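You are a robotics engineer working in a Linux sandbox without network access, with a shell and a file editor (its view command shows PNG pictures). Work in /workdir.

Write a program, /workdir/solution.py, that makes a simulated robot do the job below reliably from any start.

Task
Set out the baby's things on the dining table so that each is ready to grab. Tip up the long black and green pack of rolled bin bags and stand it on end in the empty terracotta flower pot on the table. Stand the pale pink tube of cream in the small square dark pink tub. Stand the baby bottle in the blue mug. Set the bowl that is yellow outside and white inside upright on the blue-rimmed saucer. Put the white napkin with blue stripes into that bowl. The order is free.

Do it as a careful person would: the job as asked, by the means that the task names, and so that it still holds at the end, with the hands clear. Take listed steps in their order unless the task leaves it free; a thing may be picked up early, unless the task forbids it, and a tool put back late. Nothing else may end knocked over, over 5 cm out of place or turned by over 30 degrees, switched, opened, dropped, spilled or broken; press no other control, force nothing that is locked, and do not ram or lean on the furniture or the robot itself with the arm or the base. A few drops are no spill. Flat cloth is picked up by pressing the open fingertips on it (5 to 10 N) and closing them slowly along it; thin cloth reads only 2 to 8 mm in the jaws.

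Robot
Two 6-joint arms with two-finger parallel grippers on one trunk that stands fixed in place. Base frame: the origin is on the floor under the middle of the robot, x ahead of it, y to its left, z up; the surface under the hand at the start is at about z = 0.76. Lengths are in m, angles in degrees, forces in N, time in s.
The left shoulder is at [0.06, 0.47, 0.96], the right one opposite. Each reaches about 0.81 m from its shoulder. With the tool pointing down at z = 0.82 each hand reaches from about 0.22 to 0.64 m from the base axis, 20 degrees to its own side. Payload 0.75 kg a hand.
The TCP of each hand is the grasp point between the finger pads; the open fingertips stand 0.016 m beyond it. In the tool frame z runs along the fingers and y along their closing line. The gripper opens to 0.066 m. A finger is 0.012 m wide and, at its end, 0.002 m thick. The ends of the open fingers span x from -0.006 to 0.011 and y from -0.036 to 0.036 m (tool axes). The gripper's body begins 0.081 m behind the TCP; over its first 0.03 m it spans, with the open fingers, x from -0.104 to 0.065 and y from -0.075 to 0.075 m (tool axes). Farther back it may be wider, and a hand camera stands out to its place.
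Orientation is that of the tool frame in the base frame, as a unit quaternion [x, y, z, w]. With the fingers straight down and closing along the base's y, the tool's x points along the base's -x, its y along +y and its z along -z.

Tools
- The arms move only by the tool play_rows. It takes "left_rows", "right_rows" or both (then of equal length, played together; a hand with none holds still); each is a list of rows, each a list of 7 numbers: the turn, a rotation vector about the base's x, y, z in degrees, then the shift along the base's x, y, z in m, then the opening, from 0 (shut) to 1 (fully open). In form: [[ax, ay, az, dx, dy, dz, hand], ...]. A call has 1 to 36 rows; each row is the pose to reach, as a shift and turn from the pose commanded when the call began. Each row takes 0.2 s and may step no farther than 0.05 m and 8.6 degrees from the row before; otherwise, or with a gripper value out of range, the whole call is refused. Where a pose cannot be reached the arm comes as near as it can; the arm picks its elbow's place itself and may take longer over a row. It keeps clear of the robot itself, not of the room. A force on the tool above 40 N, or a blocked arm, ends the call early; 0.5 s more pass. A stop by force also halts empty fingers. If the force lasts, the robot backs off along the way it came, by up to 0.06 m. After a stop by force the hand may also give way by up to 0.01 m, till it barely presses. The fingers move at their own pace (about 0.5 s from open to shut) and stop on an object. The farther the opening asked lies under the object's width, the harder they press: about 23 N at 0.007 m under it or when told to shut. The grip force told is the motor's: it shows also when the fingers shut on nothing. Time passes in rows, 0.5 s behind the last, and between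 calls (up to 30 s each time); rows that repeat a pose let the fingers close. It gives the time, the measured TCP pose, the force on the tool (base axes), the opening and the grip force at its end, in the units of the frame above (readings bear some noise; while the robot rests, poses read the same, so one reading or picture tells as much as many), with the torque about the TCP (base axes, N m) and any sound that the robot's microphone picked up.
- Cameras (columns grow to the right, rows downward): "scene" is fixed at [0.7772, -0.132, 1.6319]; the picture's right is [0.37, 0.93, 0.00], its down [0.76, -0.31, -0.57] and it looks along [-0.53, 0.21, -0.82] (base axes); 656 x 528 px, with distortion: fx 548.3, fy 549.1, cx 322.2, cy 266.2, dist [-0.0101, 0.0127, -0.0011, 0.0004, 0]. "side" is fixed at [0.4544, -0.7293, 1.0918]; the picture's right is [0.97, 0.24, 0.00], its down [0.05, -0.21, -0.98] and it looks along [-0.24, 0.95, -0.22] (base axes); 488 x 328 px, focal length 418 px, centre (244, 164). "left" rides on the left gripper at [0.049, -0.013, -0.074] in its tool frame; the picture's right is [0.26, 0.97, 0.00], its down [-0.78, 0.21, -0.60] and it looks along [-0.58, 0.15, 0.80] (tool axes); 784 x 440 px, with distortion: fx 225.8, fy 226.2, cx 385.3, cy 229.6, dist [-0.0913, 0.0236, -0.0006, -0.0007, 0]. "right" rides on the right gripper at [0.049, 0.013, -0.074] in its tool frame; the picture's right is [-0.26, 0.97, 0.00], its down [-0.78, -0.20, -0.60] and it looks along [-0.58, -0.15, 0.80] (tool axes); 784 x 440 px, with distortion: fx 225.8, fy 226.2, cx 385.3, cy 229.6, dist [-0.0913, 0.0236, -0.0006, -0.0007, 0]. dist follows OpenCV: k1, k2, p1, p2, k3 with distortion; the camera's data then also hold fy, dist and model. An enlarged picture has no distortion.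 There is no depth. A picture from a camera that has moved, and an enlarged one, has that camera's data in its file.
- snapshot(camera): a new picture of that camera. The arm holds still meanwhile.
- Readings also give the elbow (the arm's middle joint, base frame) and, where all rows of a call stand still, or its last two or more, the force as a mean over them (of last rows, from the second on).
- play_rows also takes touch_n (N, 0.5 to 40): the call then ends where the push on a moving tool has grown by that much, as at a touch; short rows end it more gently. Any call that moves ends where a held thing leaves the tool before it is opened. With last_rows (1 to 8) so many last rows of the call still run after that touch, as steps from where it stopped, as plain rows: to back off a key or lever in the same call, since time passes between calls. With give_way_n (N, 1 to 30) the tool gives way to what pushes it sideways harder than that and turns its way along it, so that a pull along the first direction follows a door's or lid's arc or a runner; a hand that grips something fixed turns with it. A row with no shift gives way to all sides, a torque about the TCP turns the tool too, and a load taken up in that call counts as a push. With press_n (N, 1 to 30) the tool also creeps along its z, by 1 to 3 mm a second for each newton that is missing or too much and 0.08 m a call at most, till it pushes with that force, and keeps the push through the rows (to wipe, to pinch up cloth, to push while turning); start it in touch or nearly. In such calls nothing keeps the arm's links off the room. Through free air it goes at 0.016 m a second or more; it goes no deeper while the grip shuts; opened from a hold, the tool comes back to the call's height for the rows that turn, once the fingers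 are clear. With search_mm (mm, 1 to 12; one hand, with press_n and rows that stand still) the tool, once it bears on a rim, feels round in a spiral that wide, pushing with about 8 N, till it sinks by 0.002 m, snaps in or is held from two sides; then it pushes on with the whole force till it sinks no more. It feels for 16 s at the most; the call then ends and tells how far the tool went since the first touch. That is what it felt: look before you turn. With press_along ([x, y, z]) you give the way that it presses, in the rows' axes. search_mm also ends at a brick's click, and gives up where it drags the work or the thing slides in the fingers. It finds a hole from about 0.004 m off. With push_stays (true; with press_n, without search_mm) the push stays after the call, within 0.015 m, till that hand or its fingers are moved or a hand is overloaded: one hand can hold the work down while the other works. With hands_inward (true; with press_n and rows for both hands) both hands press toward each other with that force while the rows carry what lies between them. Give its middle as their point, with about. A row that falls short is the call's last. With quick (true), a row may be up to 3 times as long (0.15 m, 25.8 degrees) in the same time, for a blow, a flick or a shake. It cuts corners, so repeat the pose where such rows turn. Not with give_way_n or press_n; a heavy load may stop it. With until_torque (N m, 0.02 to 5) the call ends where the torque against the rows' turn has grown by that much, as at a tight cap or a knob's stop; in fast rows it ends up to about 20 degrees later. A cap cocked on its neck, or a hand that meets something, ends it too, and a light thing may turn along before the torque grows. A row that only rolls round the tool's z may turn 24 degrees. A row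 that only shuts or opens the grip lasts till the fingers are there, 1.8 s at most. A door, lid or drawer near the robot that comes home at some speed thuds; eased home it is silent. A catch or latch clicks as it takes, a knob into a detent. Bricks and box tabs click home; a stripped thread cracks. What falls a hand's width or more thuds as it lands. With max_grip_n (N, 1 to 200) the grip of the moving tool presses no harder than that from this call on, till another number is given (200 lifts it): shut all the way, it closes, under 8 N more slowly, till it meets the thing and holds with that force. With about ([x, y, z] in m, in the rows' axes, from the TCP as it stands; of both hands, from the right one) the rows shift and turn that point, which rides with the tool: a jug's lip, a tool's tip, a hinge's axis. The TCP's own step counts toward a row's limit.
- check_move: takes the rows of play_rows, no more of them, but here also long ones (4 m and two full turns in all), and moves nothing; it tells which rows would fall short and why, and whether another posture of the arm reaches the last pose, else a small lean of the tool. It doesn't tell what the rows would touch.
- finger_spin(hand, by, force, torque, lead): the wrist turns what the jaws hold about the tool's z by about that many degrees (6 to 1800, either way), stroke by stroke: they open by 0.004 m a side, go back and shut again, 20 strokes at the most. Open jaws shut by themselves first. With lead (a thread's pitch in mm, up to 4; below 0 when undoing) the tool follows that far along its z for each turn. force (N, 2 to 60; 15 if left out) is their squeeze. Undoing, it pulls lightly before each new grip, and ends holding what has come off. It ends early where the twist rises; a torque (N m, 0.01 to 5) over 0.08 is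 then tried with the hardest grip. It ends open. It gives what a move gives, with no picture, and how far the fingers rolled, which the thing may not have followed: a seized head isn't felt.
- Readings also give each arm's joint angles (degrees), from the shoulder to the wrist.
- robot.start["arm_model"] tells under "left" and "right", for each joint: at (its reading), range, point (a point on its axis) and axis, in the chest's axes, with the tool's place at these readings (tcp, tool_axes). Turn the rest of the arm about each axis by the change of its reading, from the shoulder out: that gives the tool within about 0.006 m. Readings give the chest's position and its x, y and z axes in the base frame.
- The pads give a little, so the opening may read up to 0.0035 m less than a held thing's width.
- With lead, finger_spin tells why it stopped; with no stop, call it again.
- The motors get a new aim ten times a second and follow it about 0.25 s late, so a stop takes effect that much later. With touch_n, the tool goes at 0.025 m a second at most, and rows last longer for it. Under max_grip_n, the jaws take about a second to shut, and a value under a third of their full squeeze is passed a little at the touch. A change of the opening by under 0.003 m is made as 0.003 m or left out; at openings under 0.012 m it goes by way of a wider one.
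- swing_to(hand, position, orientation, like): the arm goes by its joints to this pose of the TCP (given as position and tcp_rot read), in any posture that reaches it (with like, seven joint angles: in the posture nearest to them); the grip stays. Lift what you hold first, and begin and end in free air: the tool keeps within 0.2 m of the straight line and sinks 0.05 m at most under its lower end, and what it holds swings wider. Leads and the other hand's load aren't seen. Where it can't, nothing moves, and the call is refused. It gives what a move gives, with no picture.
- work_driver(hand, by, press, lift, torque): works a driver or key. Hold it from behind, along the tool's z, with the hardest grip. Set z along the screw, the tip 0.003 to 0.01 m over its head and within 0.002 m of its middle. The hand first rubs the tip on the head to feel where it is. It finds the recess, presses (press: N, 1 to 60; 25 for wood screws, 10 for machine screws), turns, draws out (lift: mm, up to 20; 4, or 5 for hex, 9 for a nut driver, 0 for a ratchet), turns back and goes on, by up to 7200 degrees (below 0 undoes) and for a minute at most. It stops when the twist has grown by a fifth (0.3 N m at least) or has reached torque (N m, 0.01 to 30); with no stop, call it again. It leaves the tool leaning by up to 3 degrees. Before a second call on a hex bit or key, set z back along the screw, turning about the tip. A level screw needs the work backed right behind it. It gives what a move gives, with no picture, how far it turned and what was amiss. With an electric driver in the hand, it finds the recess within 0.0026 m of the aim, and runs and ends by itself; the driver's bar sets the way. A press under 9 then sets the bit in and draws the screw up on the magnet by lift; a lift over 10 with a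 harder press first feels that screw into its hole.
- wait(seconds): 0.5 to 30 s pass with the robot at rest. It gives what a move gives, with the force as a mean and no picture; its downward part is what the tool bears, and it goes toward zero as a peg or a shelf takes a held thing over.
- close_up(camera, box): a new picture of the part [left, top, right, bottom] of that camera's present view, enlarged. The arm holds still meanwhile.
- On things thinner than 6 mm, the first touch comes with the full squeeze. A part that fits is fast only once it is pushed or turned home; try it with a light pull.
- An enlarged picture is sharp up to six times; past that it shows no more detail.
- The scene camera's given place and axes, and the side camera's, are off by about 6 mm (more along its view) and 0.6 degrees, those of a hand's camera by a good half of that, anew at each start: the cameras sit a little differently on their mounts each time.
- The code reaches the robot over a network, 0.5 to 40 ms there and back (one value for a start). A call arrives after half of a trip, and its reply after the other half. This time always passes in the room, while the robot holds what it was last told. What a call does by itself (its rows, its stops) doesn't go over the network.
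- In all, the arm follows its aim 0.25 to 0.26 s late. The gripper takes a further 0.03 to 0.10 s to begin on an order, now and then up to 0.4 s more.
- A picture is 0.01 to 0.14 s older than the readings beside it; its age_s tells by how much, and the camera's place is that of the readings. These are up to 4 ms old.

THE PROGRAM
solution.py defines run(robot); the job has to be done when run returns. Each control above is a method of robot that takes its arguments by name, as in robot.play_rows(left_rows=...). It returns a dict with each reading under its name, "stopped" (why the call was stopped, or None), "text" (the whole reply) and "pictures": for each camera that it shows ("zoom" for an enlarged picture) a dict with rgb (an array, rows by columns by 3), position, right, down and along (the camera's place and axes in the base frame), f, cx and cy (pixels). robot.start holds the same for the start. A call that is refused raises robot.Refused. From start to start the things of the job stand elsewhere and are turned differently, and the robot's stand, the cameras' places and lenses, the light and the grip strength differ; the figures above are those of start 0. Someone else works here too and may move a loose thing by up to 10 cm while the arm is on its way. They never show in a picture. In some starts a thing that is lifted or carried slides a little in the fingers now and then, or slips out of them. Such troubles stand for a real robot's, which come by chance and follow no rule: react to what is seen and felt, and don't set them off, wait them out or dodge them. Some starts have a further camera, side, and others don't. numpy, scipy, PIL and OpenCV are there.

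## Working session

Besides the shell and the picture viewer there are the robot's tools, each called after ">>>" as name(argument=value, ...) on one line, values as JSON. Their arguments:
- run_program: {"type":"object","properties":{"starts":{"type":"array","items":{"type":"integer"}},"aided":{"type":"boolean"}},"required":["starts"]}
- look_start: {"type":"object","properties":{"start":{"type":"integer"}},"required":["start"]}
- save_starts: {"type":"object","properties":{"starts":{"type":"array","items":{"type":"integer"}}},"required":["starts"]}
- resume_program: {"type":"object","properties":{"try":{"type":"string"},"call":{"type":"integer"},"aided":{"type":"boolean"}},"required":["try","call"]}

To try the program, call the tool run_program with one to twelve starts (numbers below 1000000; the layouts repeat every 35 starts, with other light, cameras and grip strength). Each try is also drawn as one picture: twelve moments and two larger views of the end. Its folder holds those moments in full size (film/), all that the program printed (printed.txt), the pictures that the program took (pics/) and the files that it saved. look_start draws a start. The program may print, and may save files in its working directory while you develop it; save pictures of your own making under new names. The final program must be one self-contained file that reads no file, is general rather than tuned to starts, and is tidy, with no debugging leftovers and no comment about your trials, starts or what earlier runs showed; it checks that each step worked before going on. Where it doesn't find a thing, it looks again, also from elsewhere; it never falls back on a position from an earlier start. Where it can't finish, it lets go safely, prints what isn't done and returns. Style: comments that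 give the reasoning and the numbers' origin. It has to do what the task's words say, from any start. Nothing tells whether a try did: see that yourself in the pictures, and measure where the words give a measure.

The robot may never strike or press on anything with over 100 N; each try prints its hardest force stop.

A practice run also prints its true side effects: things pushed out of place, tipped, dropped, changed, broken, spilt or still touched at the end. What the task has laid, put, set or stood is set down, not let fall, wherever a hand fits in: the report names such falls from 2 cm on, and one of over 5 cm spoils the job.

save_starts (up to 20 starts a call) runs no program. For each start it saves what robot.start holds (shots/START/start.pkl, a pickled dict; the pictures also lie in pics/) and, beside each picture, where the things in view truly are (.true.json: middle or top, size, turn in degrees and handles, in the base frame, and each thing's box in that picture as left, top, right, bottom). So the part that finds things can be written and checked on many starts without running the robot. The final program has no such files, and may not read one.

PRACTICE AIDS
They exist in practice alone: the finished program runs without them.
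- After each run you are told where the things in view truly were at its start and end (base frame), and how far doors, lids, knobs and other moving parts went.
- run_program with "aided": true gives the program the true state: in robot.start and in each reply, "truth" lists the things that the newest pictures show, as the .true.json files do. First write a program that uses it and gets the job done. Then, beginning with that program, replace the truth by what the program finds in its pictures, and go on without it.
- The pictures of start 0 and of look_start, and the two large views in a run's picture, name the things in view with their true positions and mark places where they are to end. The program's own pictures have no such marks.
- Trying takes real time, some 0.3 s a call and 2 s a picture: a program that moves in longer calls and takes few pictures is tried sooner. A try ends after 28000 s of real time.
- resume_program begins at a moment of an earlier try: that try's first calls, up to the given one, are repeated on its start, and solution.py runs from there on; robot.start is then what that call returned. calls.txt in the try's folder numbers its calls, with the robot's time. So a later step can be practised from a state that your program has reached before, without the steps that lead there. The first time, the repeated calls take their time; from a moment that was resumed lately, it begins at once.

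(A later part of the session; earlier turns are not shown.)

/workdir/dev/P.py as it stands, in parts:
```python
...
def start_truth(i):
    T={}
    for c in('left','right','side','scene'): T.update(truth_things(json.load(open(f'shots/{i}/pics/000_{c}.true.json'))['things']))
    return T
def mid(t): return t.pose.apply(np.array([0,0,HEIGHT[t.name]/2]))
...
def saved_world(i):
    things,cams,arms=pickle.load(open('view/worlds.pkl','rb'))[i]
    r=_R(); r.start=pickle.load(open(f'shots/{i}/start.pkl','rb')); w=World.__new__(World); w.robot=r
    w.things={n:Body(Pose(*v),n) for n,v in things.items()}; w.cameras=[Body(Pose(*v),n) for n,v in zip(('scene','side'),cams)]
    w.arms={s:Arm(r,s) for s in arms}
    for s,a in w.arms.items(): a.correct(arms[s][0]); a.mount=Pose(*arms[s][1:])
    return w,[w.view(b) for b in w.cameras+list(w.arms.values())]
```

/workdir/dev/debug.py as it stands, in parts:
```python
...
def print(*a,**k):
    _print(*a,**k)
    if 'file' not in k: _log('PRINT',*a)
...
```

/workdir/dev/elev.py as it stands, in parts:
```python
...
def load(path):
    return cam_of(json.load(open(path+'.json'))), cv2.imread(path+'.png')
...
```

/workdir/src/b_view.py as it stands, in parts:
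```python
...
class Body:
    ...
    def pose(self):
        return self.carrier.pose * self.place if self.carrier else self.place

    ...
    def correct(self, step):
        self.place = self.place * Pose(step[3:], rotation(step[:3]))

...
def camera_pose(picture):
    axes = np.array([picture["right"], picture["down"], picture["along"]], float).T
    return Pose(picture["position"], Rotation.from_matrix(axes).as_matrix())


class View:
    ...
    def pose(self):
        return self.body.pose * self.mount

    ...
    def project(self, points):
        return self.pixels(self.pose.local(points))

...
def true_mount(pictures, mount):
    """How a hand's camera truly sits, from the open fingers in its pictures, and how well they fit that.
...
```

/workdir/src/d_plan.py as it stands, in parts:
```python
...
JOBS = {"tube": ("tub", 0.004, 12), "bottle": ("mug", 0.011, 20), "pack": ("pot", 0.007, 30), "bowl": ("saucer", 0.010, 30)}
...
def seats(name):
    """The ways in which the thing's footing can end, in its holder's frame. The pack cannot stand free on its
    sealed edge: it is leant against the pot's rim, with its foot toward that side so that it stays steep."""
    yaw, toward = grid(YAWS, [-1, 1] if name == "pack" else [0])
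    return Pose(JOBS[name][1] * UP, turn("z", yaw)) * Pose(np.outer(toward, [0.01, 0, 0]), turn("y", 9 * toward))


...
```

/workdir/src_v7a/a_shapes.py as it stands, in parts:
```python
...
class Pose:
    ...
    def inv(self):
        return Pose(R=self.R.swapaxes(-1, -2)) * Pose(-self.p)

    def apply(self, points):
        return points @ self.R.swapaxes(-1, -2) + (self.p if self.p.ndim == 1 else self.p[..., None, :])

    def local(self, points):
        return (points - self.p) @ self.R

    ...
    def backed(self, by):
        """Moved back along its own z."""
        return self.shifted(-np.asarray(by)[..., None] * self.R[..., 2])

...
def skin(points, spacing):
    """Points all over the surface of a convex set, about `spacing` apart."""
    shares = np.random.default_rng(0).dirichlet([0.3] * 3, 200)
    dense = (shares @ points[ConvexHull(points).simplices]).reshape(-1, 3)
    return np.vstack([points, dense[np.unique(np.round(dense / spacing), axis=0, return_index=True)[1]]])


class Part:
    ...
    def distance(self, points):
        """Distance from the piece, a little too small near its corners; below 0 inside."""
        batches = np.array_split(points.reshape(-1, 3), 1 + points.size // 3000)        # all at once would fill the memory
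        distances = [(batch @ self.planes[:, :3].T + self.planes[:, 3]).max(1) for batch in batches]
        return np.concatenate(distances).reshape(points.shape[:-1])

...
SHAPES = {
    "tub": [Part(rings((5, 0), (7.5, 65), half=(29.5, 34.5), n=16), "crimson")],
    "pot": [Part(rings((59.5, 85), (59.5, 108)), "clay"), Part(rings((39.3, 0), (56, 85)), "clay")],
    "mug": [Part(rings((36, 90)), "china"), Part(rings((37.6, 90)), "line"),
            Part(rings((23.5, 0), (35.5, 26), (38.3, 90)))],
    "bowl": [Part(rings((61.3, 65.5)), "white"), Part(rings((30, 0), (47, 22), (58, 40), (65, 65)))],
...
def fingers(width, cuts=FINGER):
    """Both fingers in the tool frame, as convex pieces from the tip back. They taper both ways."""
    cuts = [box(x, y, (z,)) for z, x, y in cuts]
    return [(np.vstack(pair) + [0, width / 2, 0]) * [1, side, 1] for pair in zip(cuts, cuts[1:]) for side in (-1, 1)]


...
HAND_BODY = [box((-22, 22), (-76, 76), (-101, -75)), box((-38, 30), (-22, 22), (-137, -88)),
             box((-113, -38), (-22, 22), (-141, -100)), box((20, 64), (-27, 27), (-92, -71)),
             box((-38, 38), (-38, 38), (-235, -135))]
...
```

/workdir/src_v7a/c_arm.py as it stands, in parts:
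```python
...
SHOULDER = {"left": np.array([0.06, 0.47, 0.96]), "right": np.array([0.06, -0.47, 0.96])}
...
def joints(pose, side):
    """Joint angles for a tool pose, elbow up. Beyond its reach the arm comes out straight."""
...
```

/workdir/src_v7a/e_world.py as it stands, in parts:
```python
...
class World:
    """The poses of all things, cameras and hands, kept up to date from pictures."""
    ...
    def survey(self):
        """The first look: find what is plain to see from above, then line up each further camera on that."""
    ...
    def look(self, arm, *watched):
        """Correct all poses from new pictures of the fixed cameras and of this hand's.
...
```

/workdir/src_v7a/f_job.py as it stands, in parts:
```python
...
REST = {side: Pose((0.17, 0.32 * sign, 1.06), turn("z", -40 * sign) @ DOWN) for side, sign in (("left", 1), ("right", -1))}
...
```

View /workdir/view/ends_041.png

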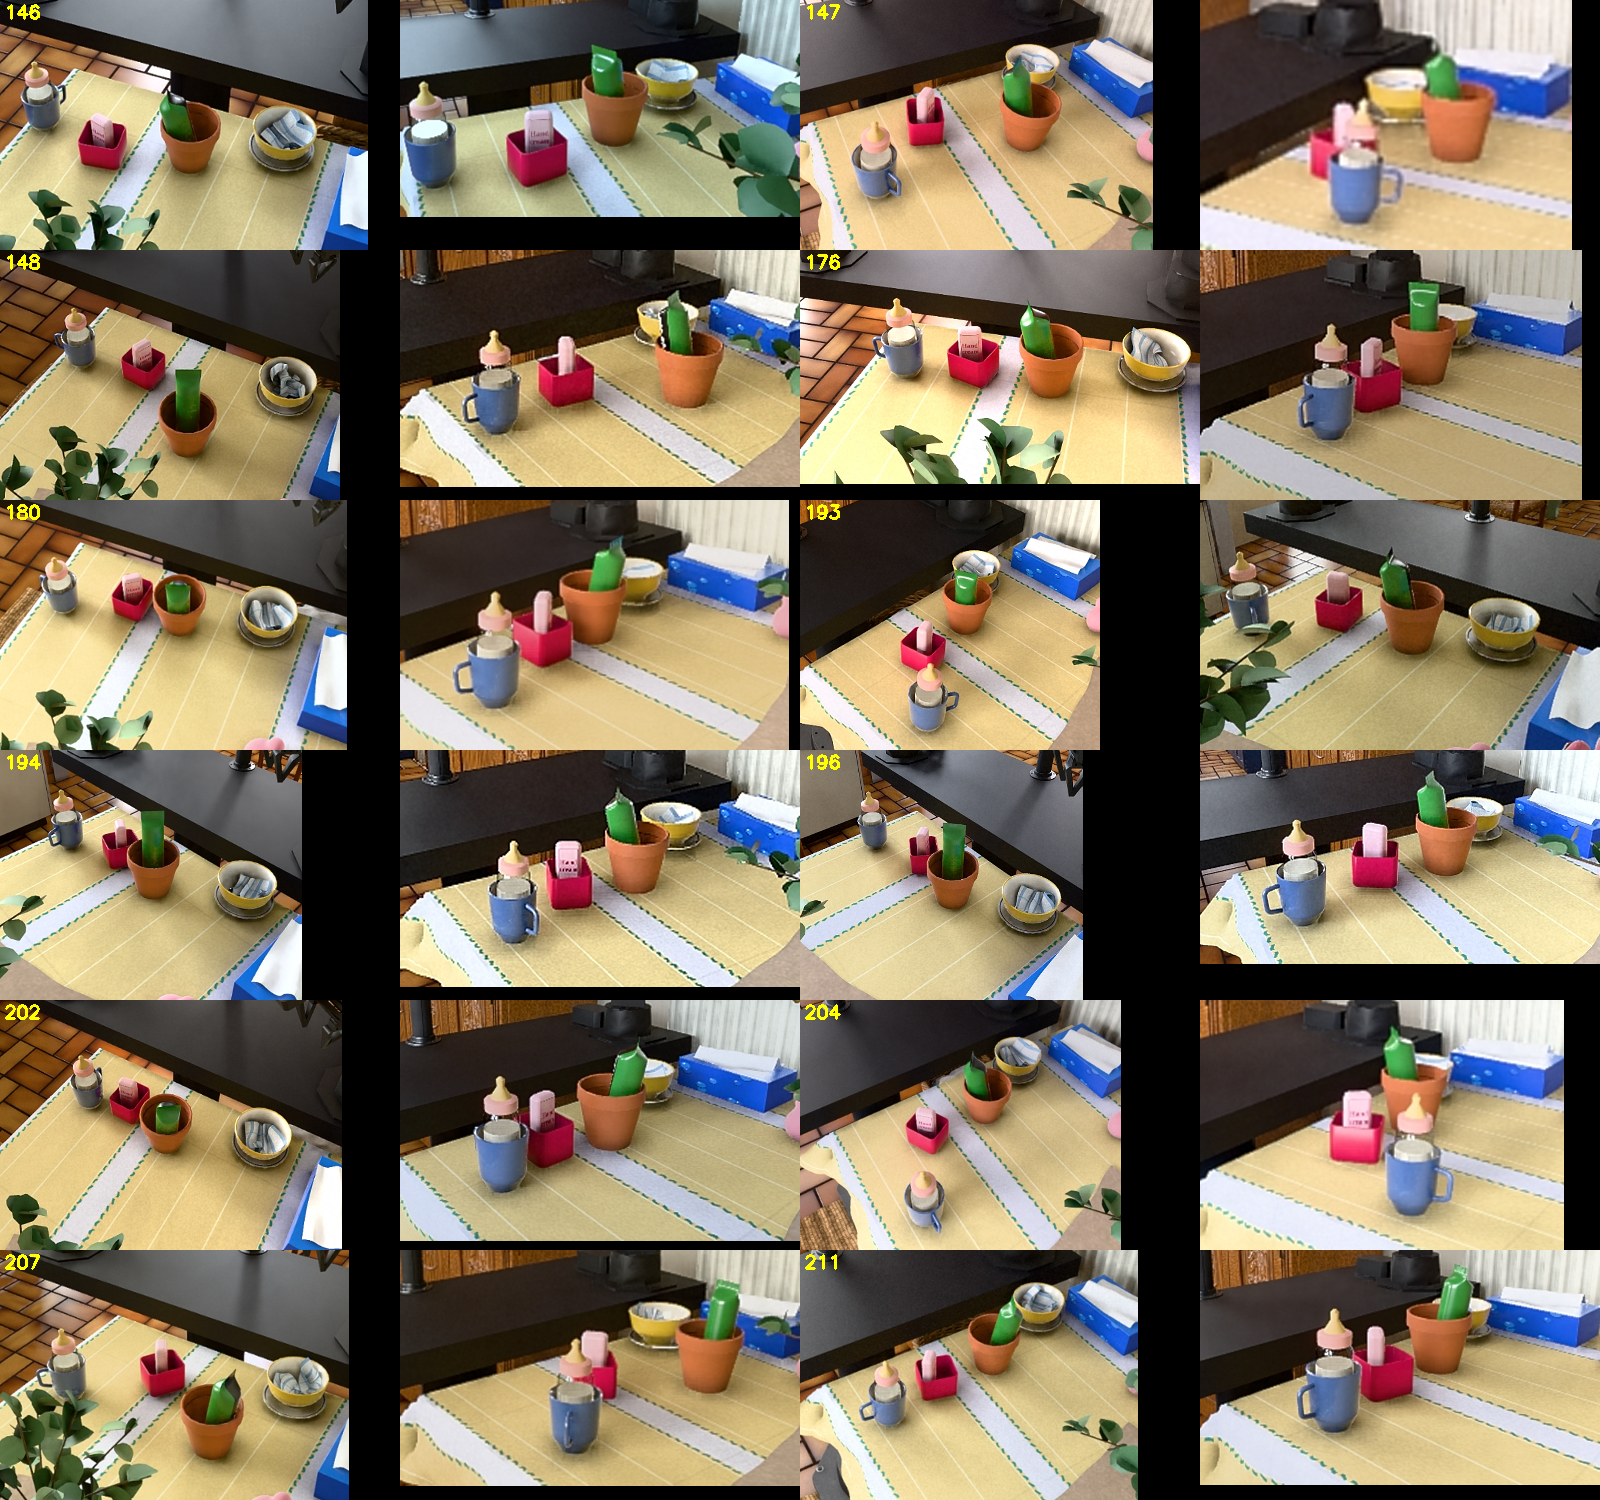

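View /workdir/view/s193.png

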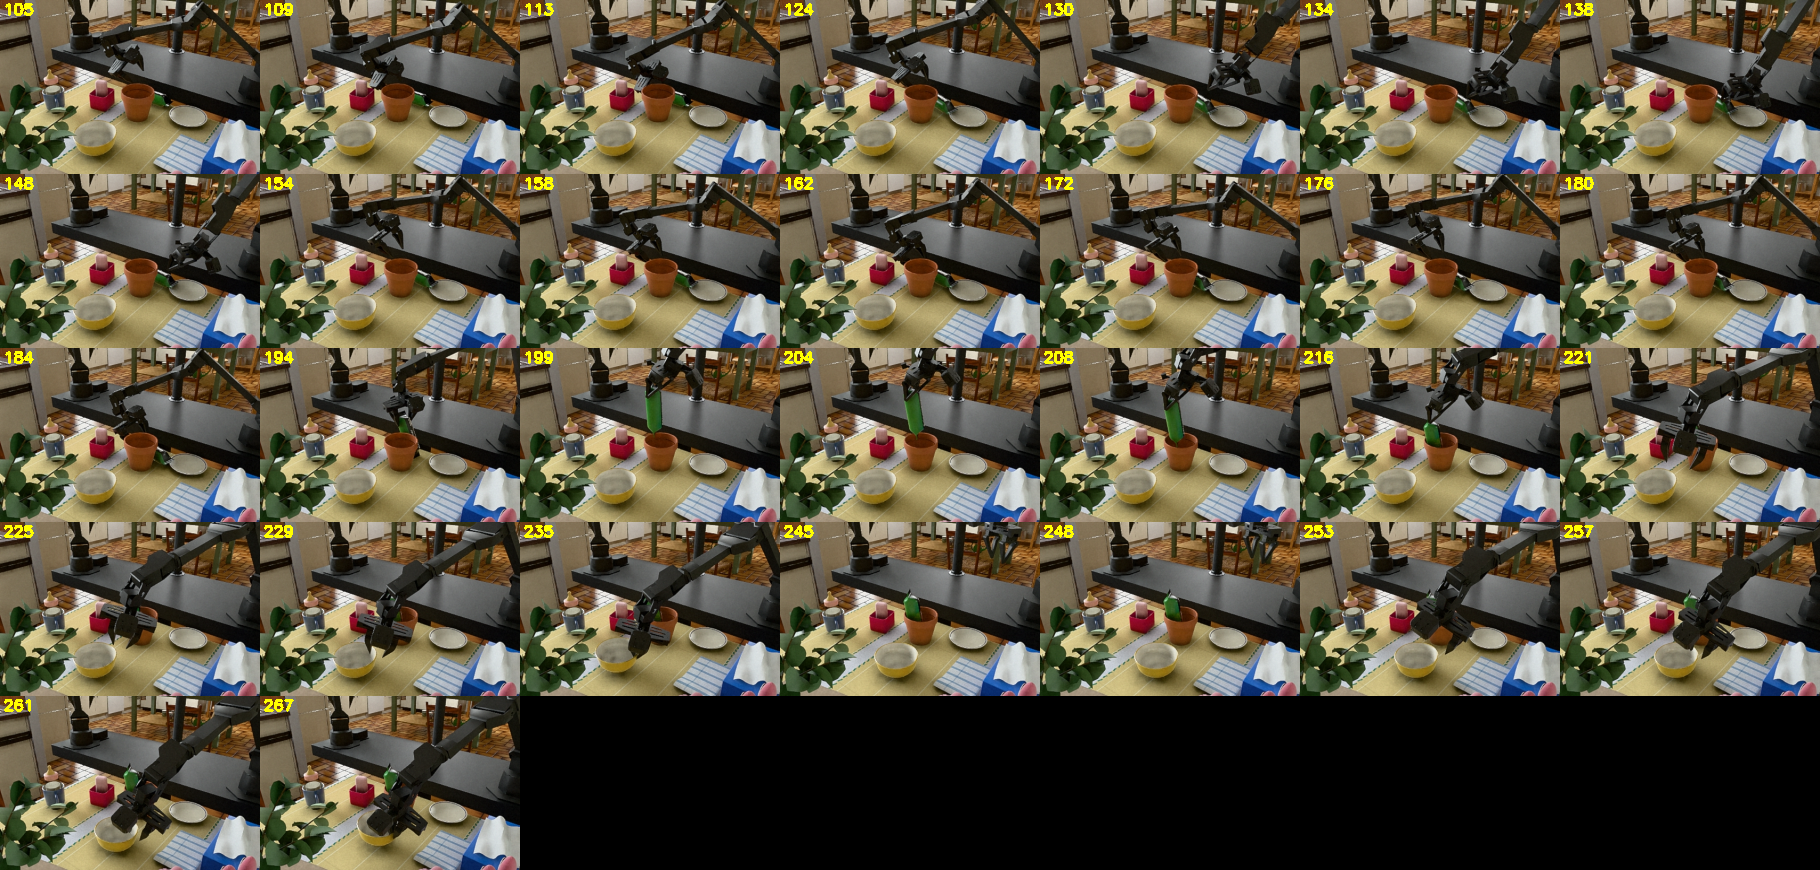

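```bash
cd /workdir && python3 - <<'E'
import cv2,numpy as np,json
d='runs/041_start193/pics/'
T=[]
for n in (105,109,113,124,184,194):
    b=cv2.imread(d+'%03d_side.png'%n); H,W=b.shape[:2]; b=cv2.resize(b[int(.25*H):int(.78*H),int(.3*W):int(.72*W)],(480,400),interpolation=cv2.INTER_CUBIC)
    a=cv2.imread(d+'%03d_scene.png'%(n-1)); H,W=a.shape[:2]; a=cv2.resize(a[int(.3*H):int(.8*H),int(.25*W):int(.75*W)],(480,380),interpolation=cv2.INTER_CUBIC)
    im=np.vstack([b,a]); im=np.clip((im/255.)**.7*255,0,255).astype(np.uint8); cv2.putText(im,str(n),(3,16),0,.6,(0,255,255),2); T.append(im)
    j=json.load(open(d+'%03d_left.json'%(n+1))); print(n,j['position'],j['along'])
cv2.imwrite('view/s193b.png',np.hstack(T[:4]))
E
awk '$1>=92 && $1<=116' runs/041_start193/calls.txt | tr '\n' ';'
```

```text
105 [0.2712, -0.0247, 0.9131] [-0.3328, 0.8301, -0.4473]
109 [0.3065, -0.0064, 0.8788] [-0.4823, 0.7535, -0.4468]
113 [0.2895, 0.0005, 0.8564] [-0.4733, 0.7544, -0.4548]
124 [0.279, 0.0094, 0.8955] [-0.1787, 0.8531, -0.4903]
184 [0.256, -0.0059, 0.8419] [-0.0151, 0.9313, -0.3638]
194 [0.2539, 0.0445, 0.9712] [-0.0058, 0.5368, -0.8437]
92 129.8 s snapshot;93 132.4 s play_rows;94 132.4 s snapshot;95 132.4 s snapshot;96 132.5 s snapshot;97 138.4 s play_rows;98 138.4 s snapshot;99 138.5 s snapshot;100 138.5 s snapshot;101 144.4 s play_rows;102 145.5 s play_rows;103 147.6 s play_rows;104 150.0 s play_rows;105 151.1 s play_rows;106 152.8 s play_rows;107 154.9 s play_rows;108 155.0 s snapshot;109 155.0 s snapshot;110 155.1 s snapshot;111 167.2 s play_rows;112 168.9 s play_rows;113 169.0 s snapshot;114 169.0 s snapshot;115 169.1 s snapshot;116 171.2 s play_rows;
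```

View /workdir/view/s193b.png

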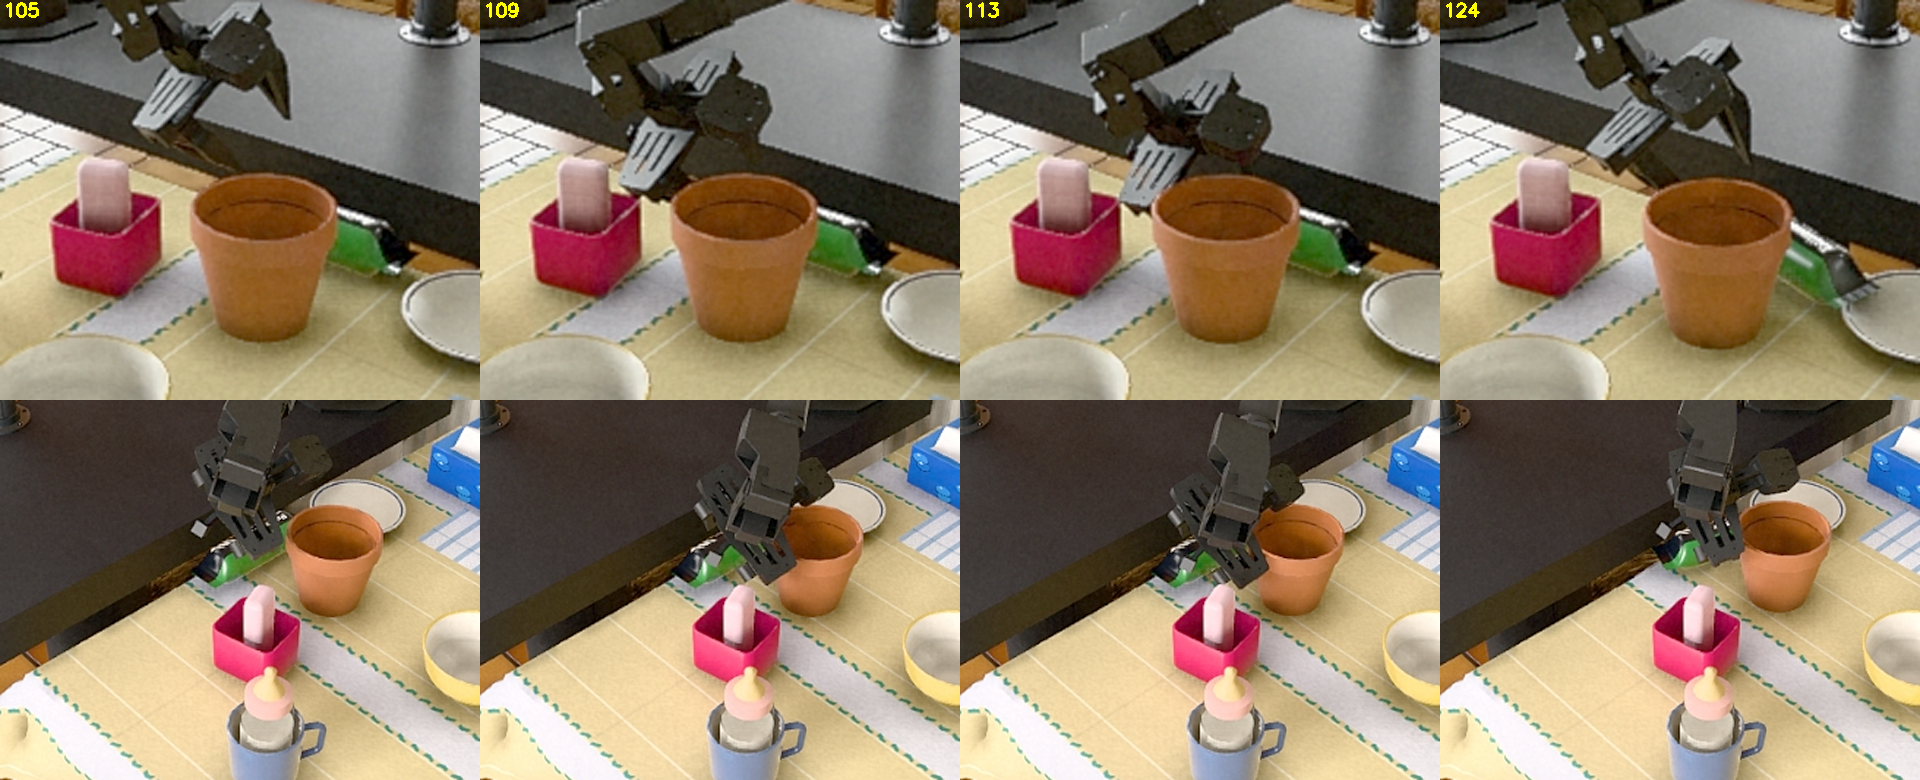

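>>> save_starts(starts=[193])

```text
shots/193: start.pkl, pics/000_scene.true.json, pics/000_right.true.json, pics/000_left.true.json, pics/000_side.true.json
```

```bash
cd /workdir && cat > dev/r1.py <<'E'
import sys,os; sys.path.insert(0,'dev')
from P import *
i=193; d='runs/041_start193/pics/'
start=pickle.load(open(f'shots/{i}/start.pkl','rb'))
files=sorted(glob.glob(d+'*.png')); num=lambda f:int(os.path.basename(f)[:3]); cam=lambda f:os.path.basename(f)[4:-4]
def pic(f):
    p=dict(start['pictures'][cam(f)]); p['rgb']=cv2.imread(f)[...,::-1].copy()
    if cam(f) in SHOULDER:
        j=json.load(open(f[:-3]+'json')); p.update({k:j[k] for k in('position','right','down','along')})
    return p
class R: 
    cur={}
    def snapshot(s,camera): return {'pictures':s.cur}
r=R(); r.start=start; w=World(r); nominal={s:a.mount for s,a in w.arms.items()}
def put(f):
    r.cur[cam(f)]=p=pic(f)
    if cam(f) in SHOULDER:
        a=w.arms[cam(f)]; q=joints(camera_pose(p)*nominal[cam(f)].inv(),a.name); a.travelled+=abs(q-a.q); a.q=q; a.correct(0)
fs=[f for f in files if num(f)>0]; k=[cam(f) for f in fs].index('scene')
for s,a in w.arms.items(): a.mount=true_mount([start['pictures'][s]]+[pic(f) for f in fs[:k] if cam(f)==s],a.mount)[0]
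for f in fs[k:k+4]: put(f)
w.survey(); T=start_truth(i); print('shift',np.median([mid(t)-mid(T[n]) for n,t in w.things.items() if n in T],0)*1000)
for n in('tube','bottle'): w.things[n].place=w.things[JOBS[n][0]].pose*seats(n)[0]
a=w.arms['right']; a.q=joints(REST['right'],'right'); a.correct(0); out=[]
for n in(104,108,112,123):
    for f in fs:
        if n<=num(f)<=n+2: put(f)
    a=w.arms['left']; a.width=.06 if n>104 else .066
    if n==104: a.travelled[:]=3
    for _ in range(2): w.look(a,'pack')
    pot=w.things['pot']; names=['f0','f1','f2','f3','f4','f5','rail','motor','cam1','cam2','wrist']
    cl=[min(p.distance(pot.pose.local(a.pose.apply(skin(P_,.003)))).min() for p in SHAPES['pot'])*1000 for P_ in fingers(a.width)+HAND_BODY]
    print(n,'pot',pot.pose.p*1000,'tcp',a.pose.p*1000,{m:round(c) for m,c in zip(names,cl) if c<25})
    col=[]
    for v in w.views[:2]:
        K=6; c=v.project(a.pose.backed(.06).p); im=np.clip((r.cur[v.body.name]['rgb'][...,::-1]/255.)**.6*255,0,255).astype(np.uint8)
        im=cv2.resize(im,None,fx=K,fy=K,interpolation=cv2.INTER_CUBIC)
        for P_ in fingers(a.width)+HAND_BODY:
            uv=v.project(a.pose.apply(P_)); cv2.polylines(im,[cv2.convexHull(((uv+.5)*K).astype(np.int32))],True,(0,255,0),1)
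        x,y=(c*K).astype(int); col.append(cv2.resize(im[max(y-400,0):y+400,max(x-400,0):x+400],(640,640)))
    out.append(np.vstack(col))
cv2.imwrite('view/r1.png',np.hstack(out[1:]))
E
OMP_NUM_THREADS=1 python3 dev/r1.py
```

```text
shift [-2.92  0.85 -0.01]
104 pot [344.   130.78 760.03] tcp [240.84  51.18 873.19] {'f2': 23, 'f4': 23}
108 pot [344.07 130.97 760.05] tcp [262.57  62.11 838.27] {'f0': 3, 'f2': -3, 'f4': -3, 'rail': 7}
112 pot [344.06 132.61 760.06] tcp [245.12  69.16 815.17] {'f0': 11, 'f2': 2, 'f4': 1, 'rail': 1, 'motor': 10, 'cam1': 22}
123 pot [344.58 142.26 760.1 ] tcp [261.7   86.85 849.12] {'f0': 7, 'f2': 6, 'f4': 6, 'rail': 21}
```

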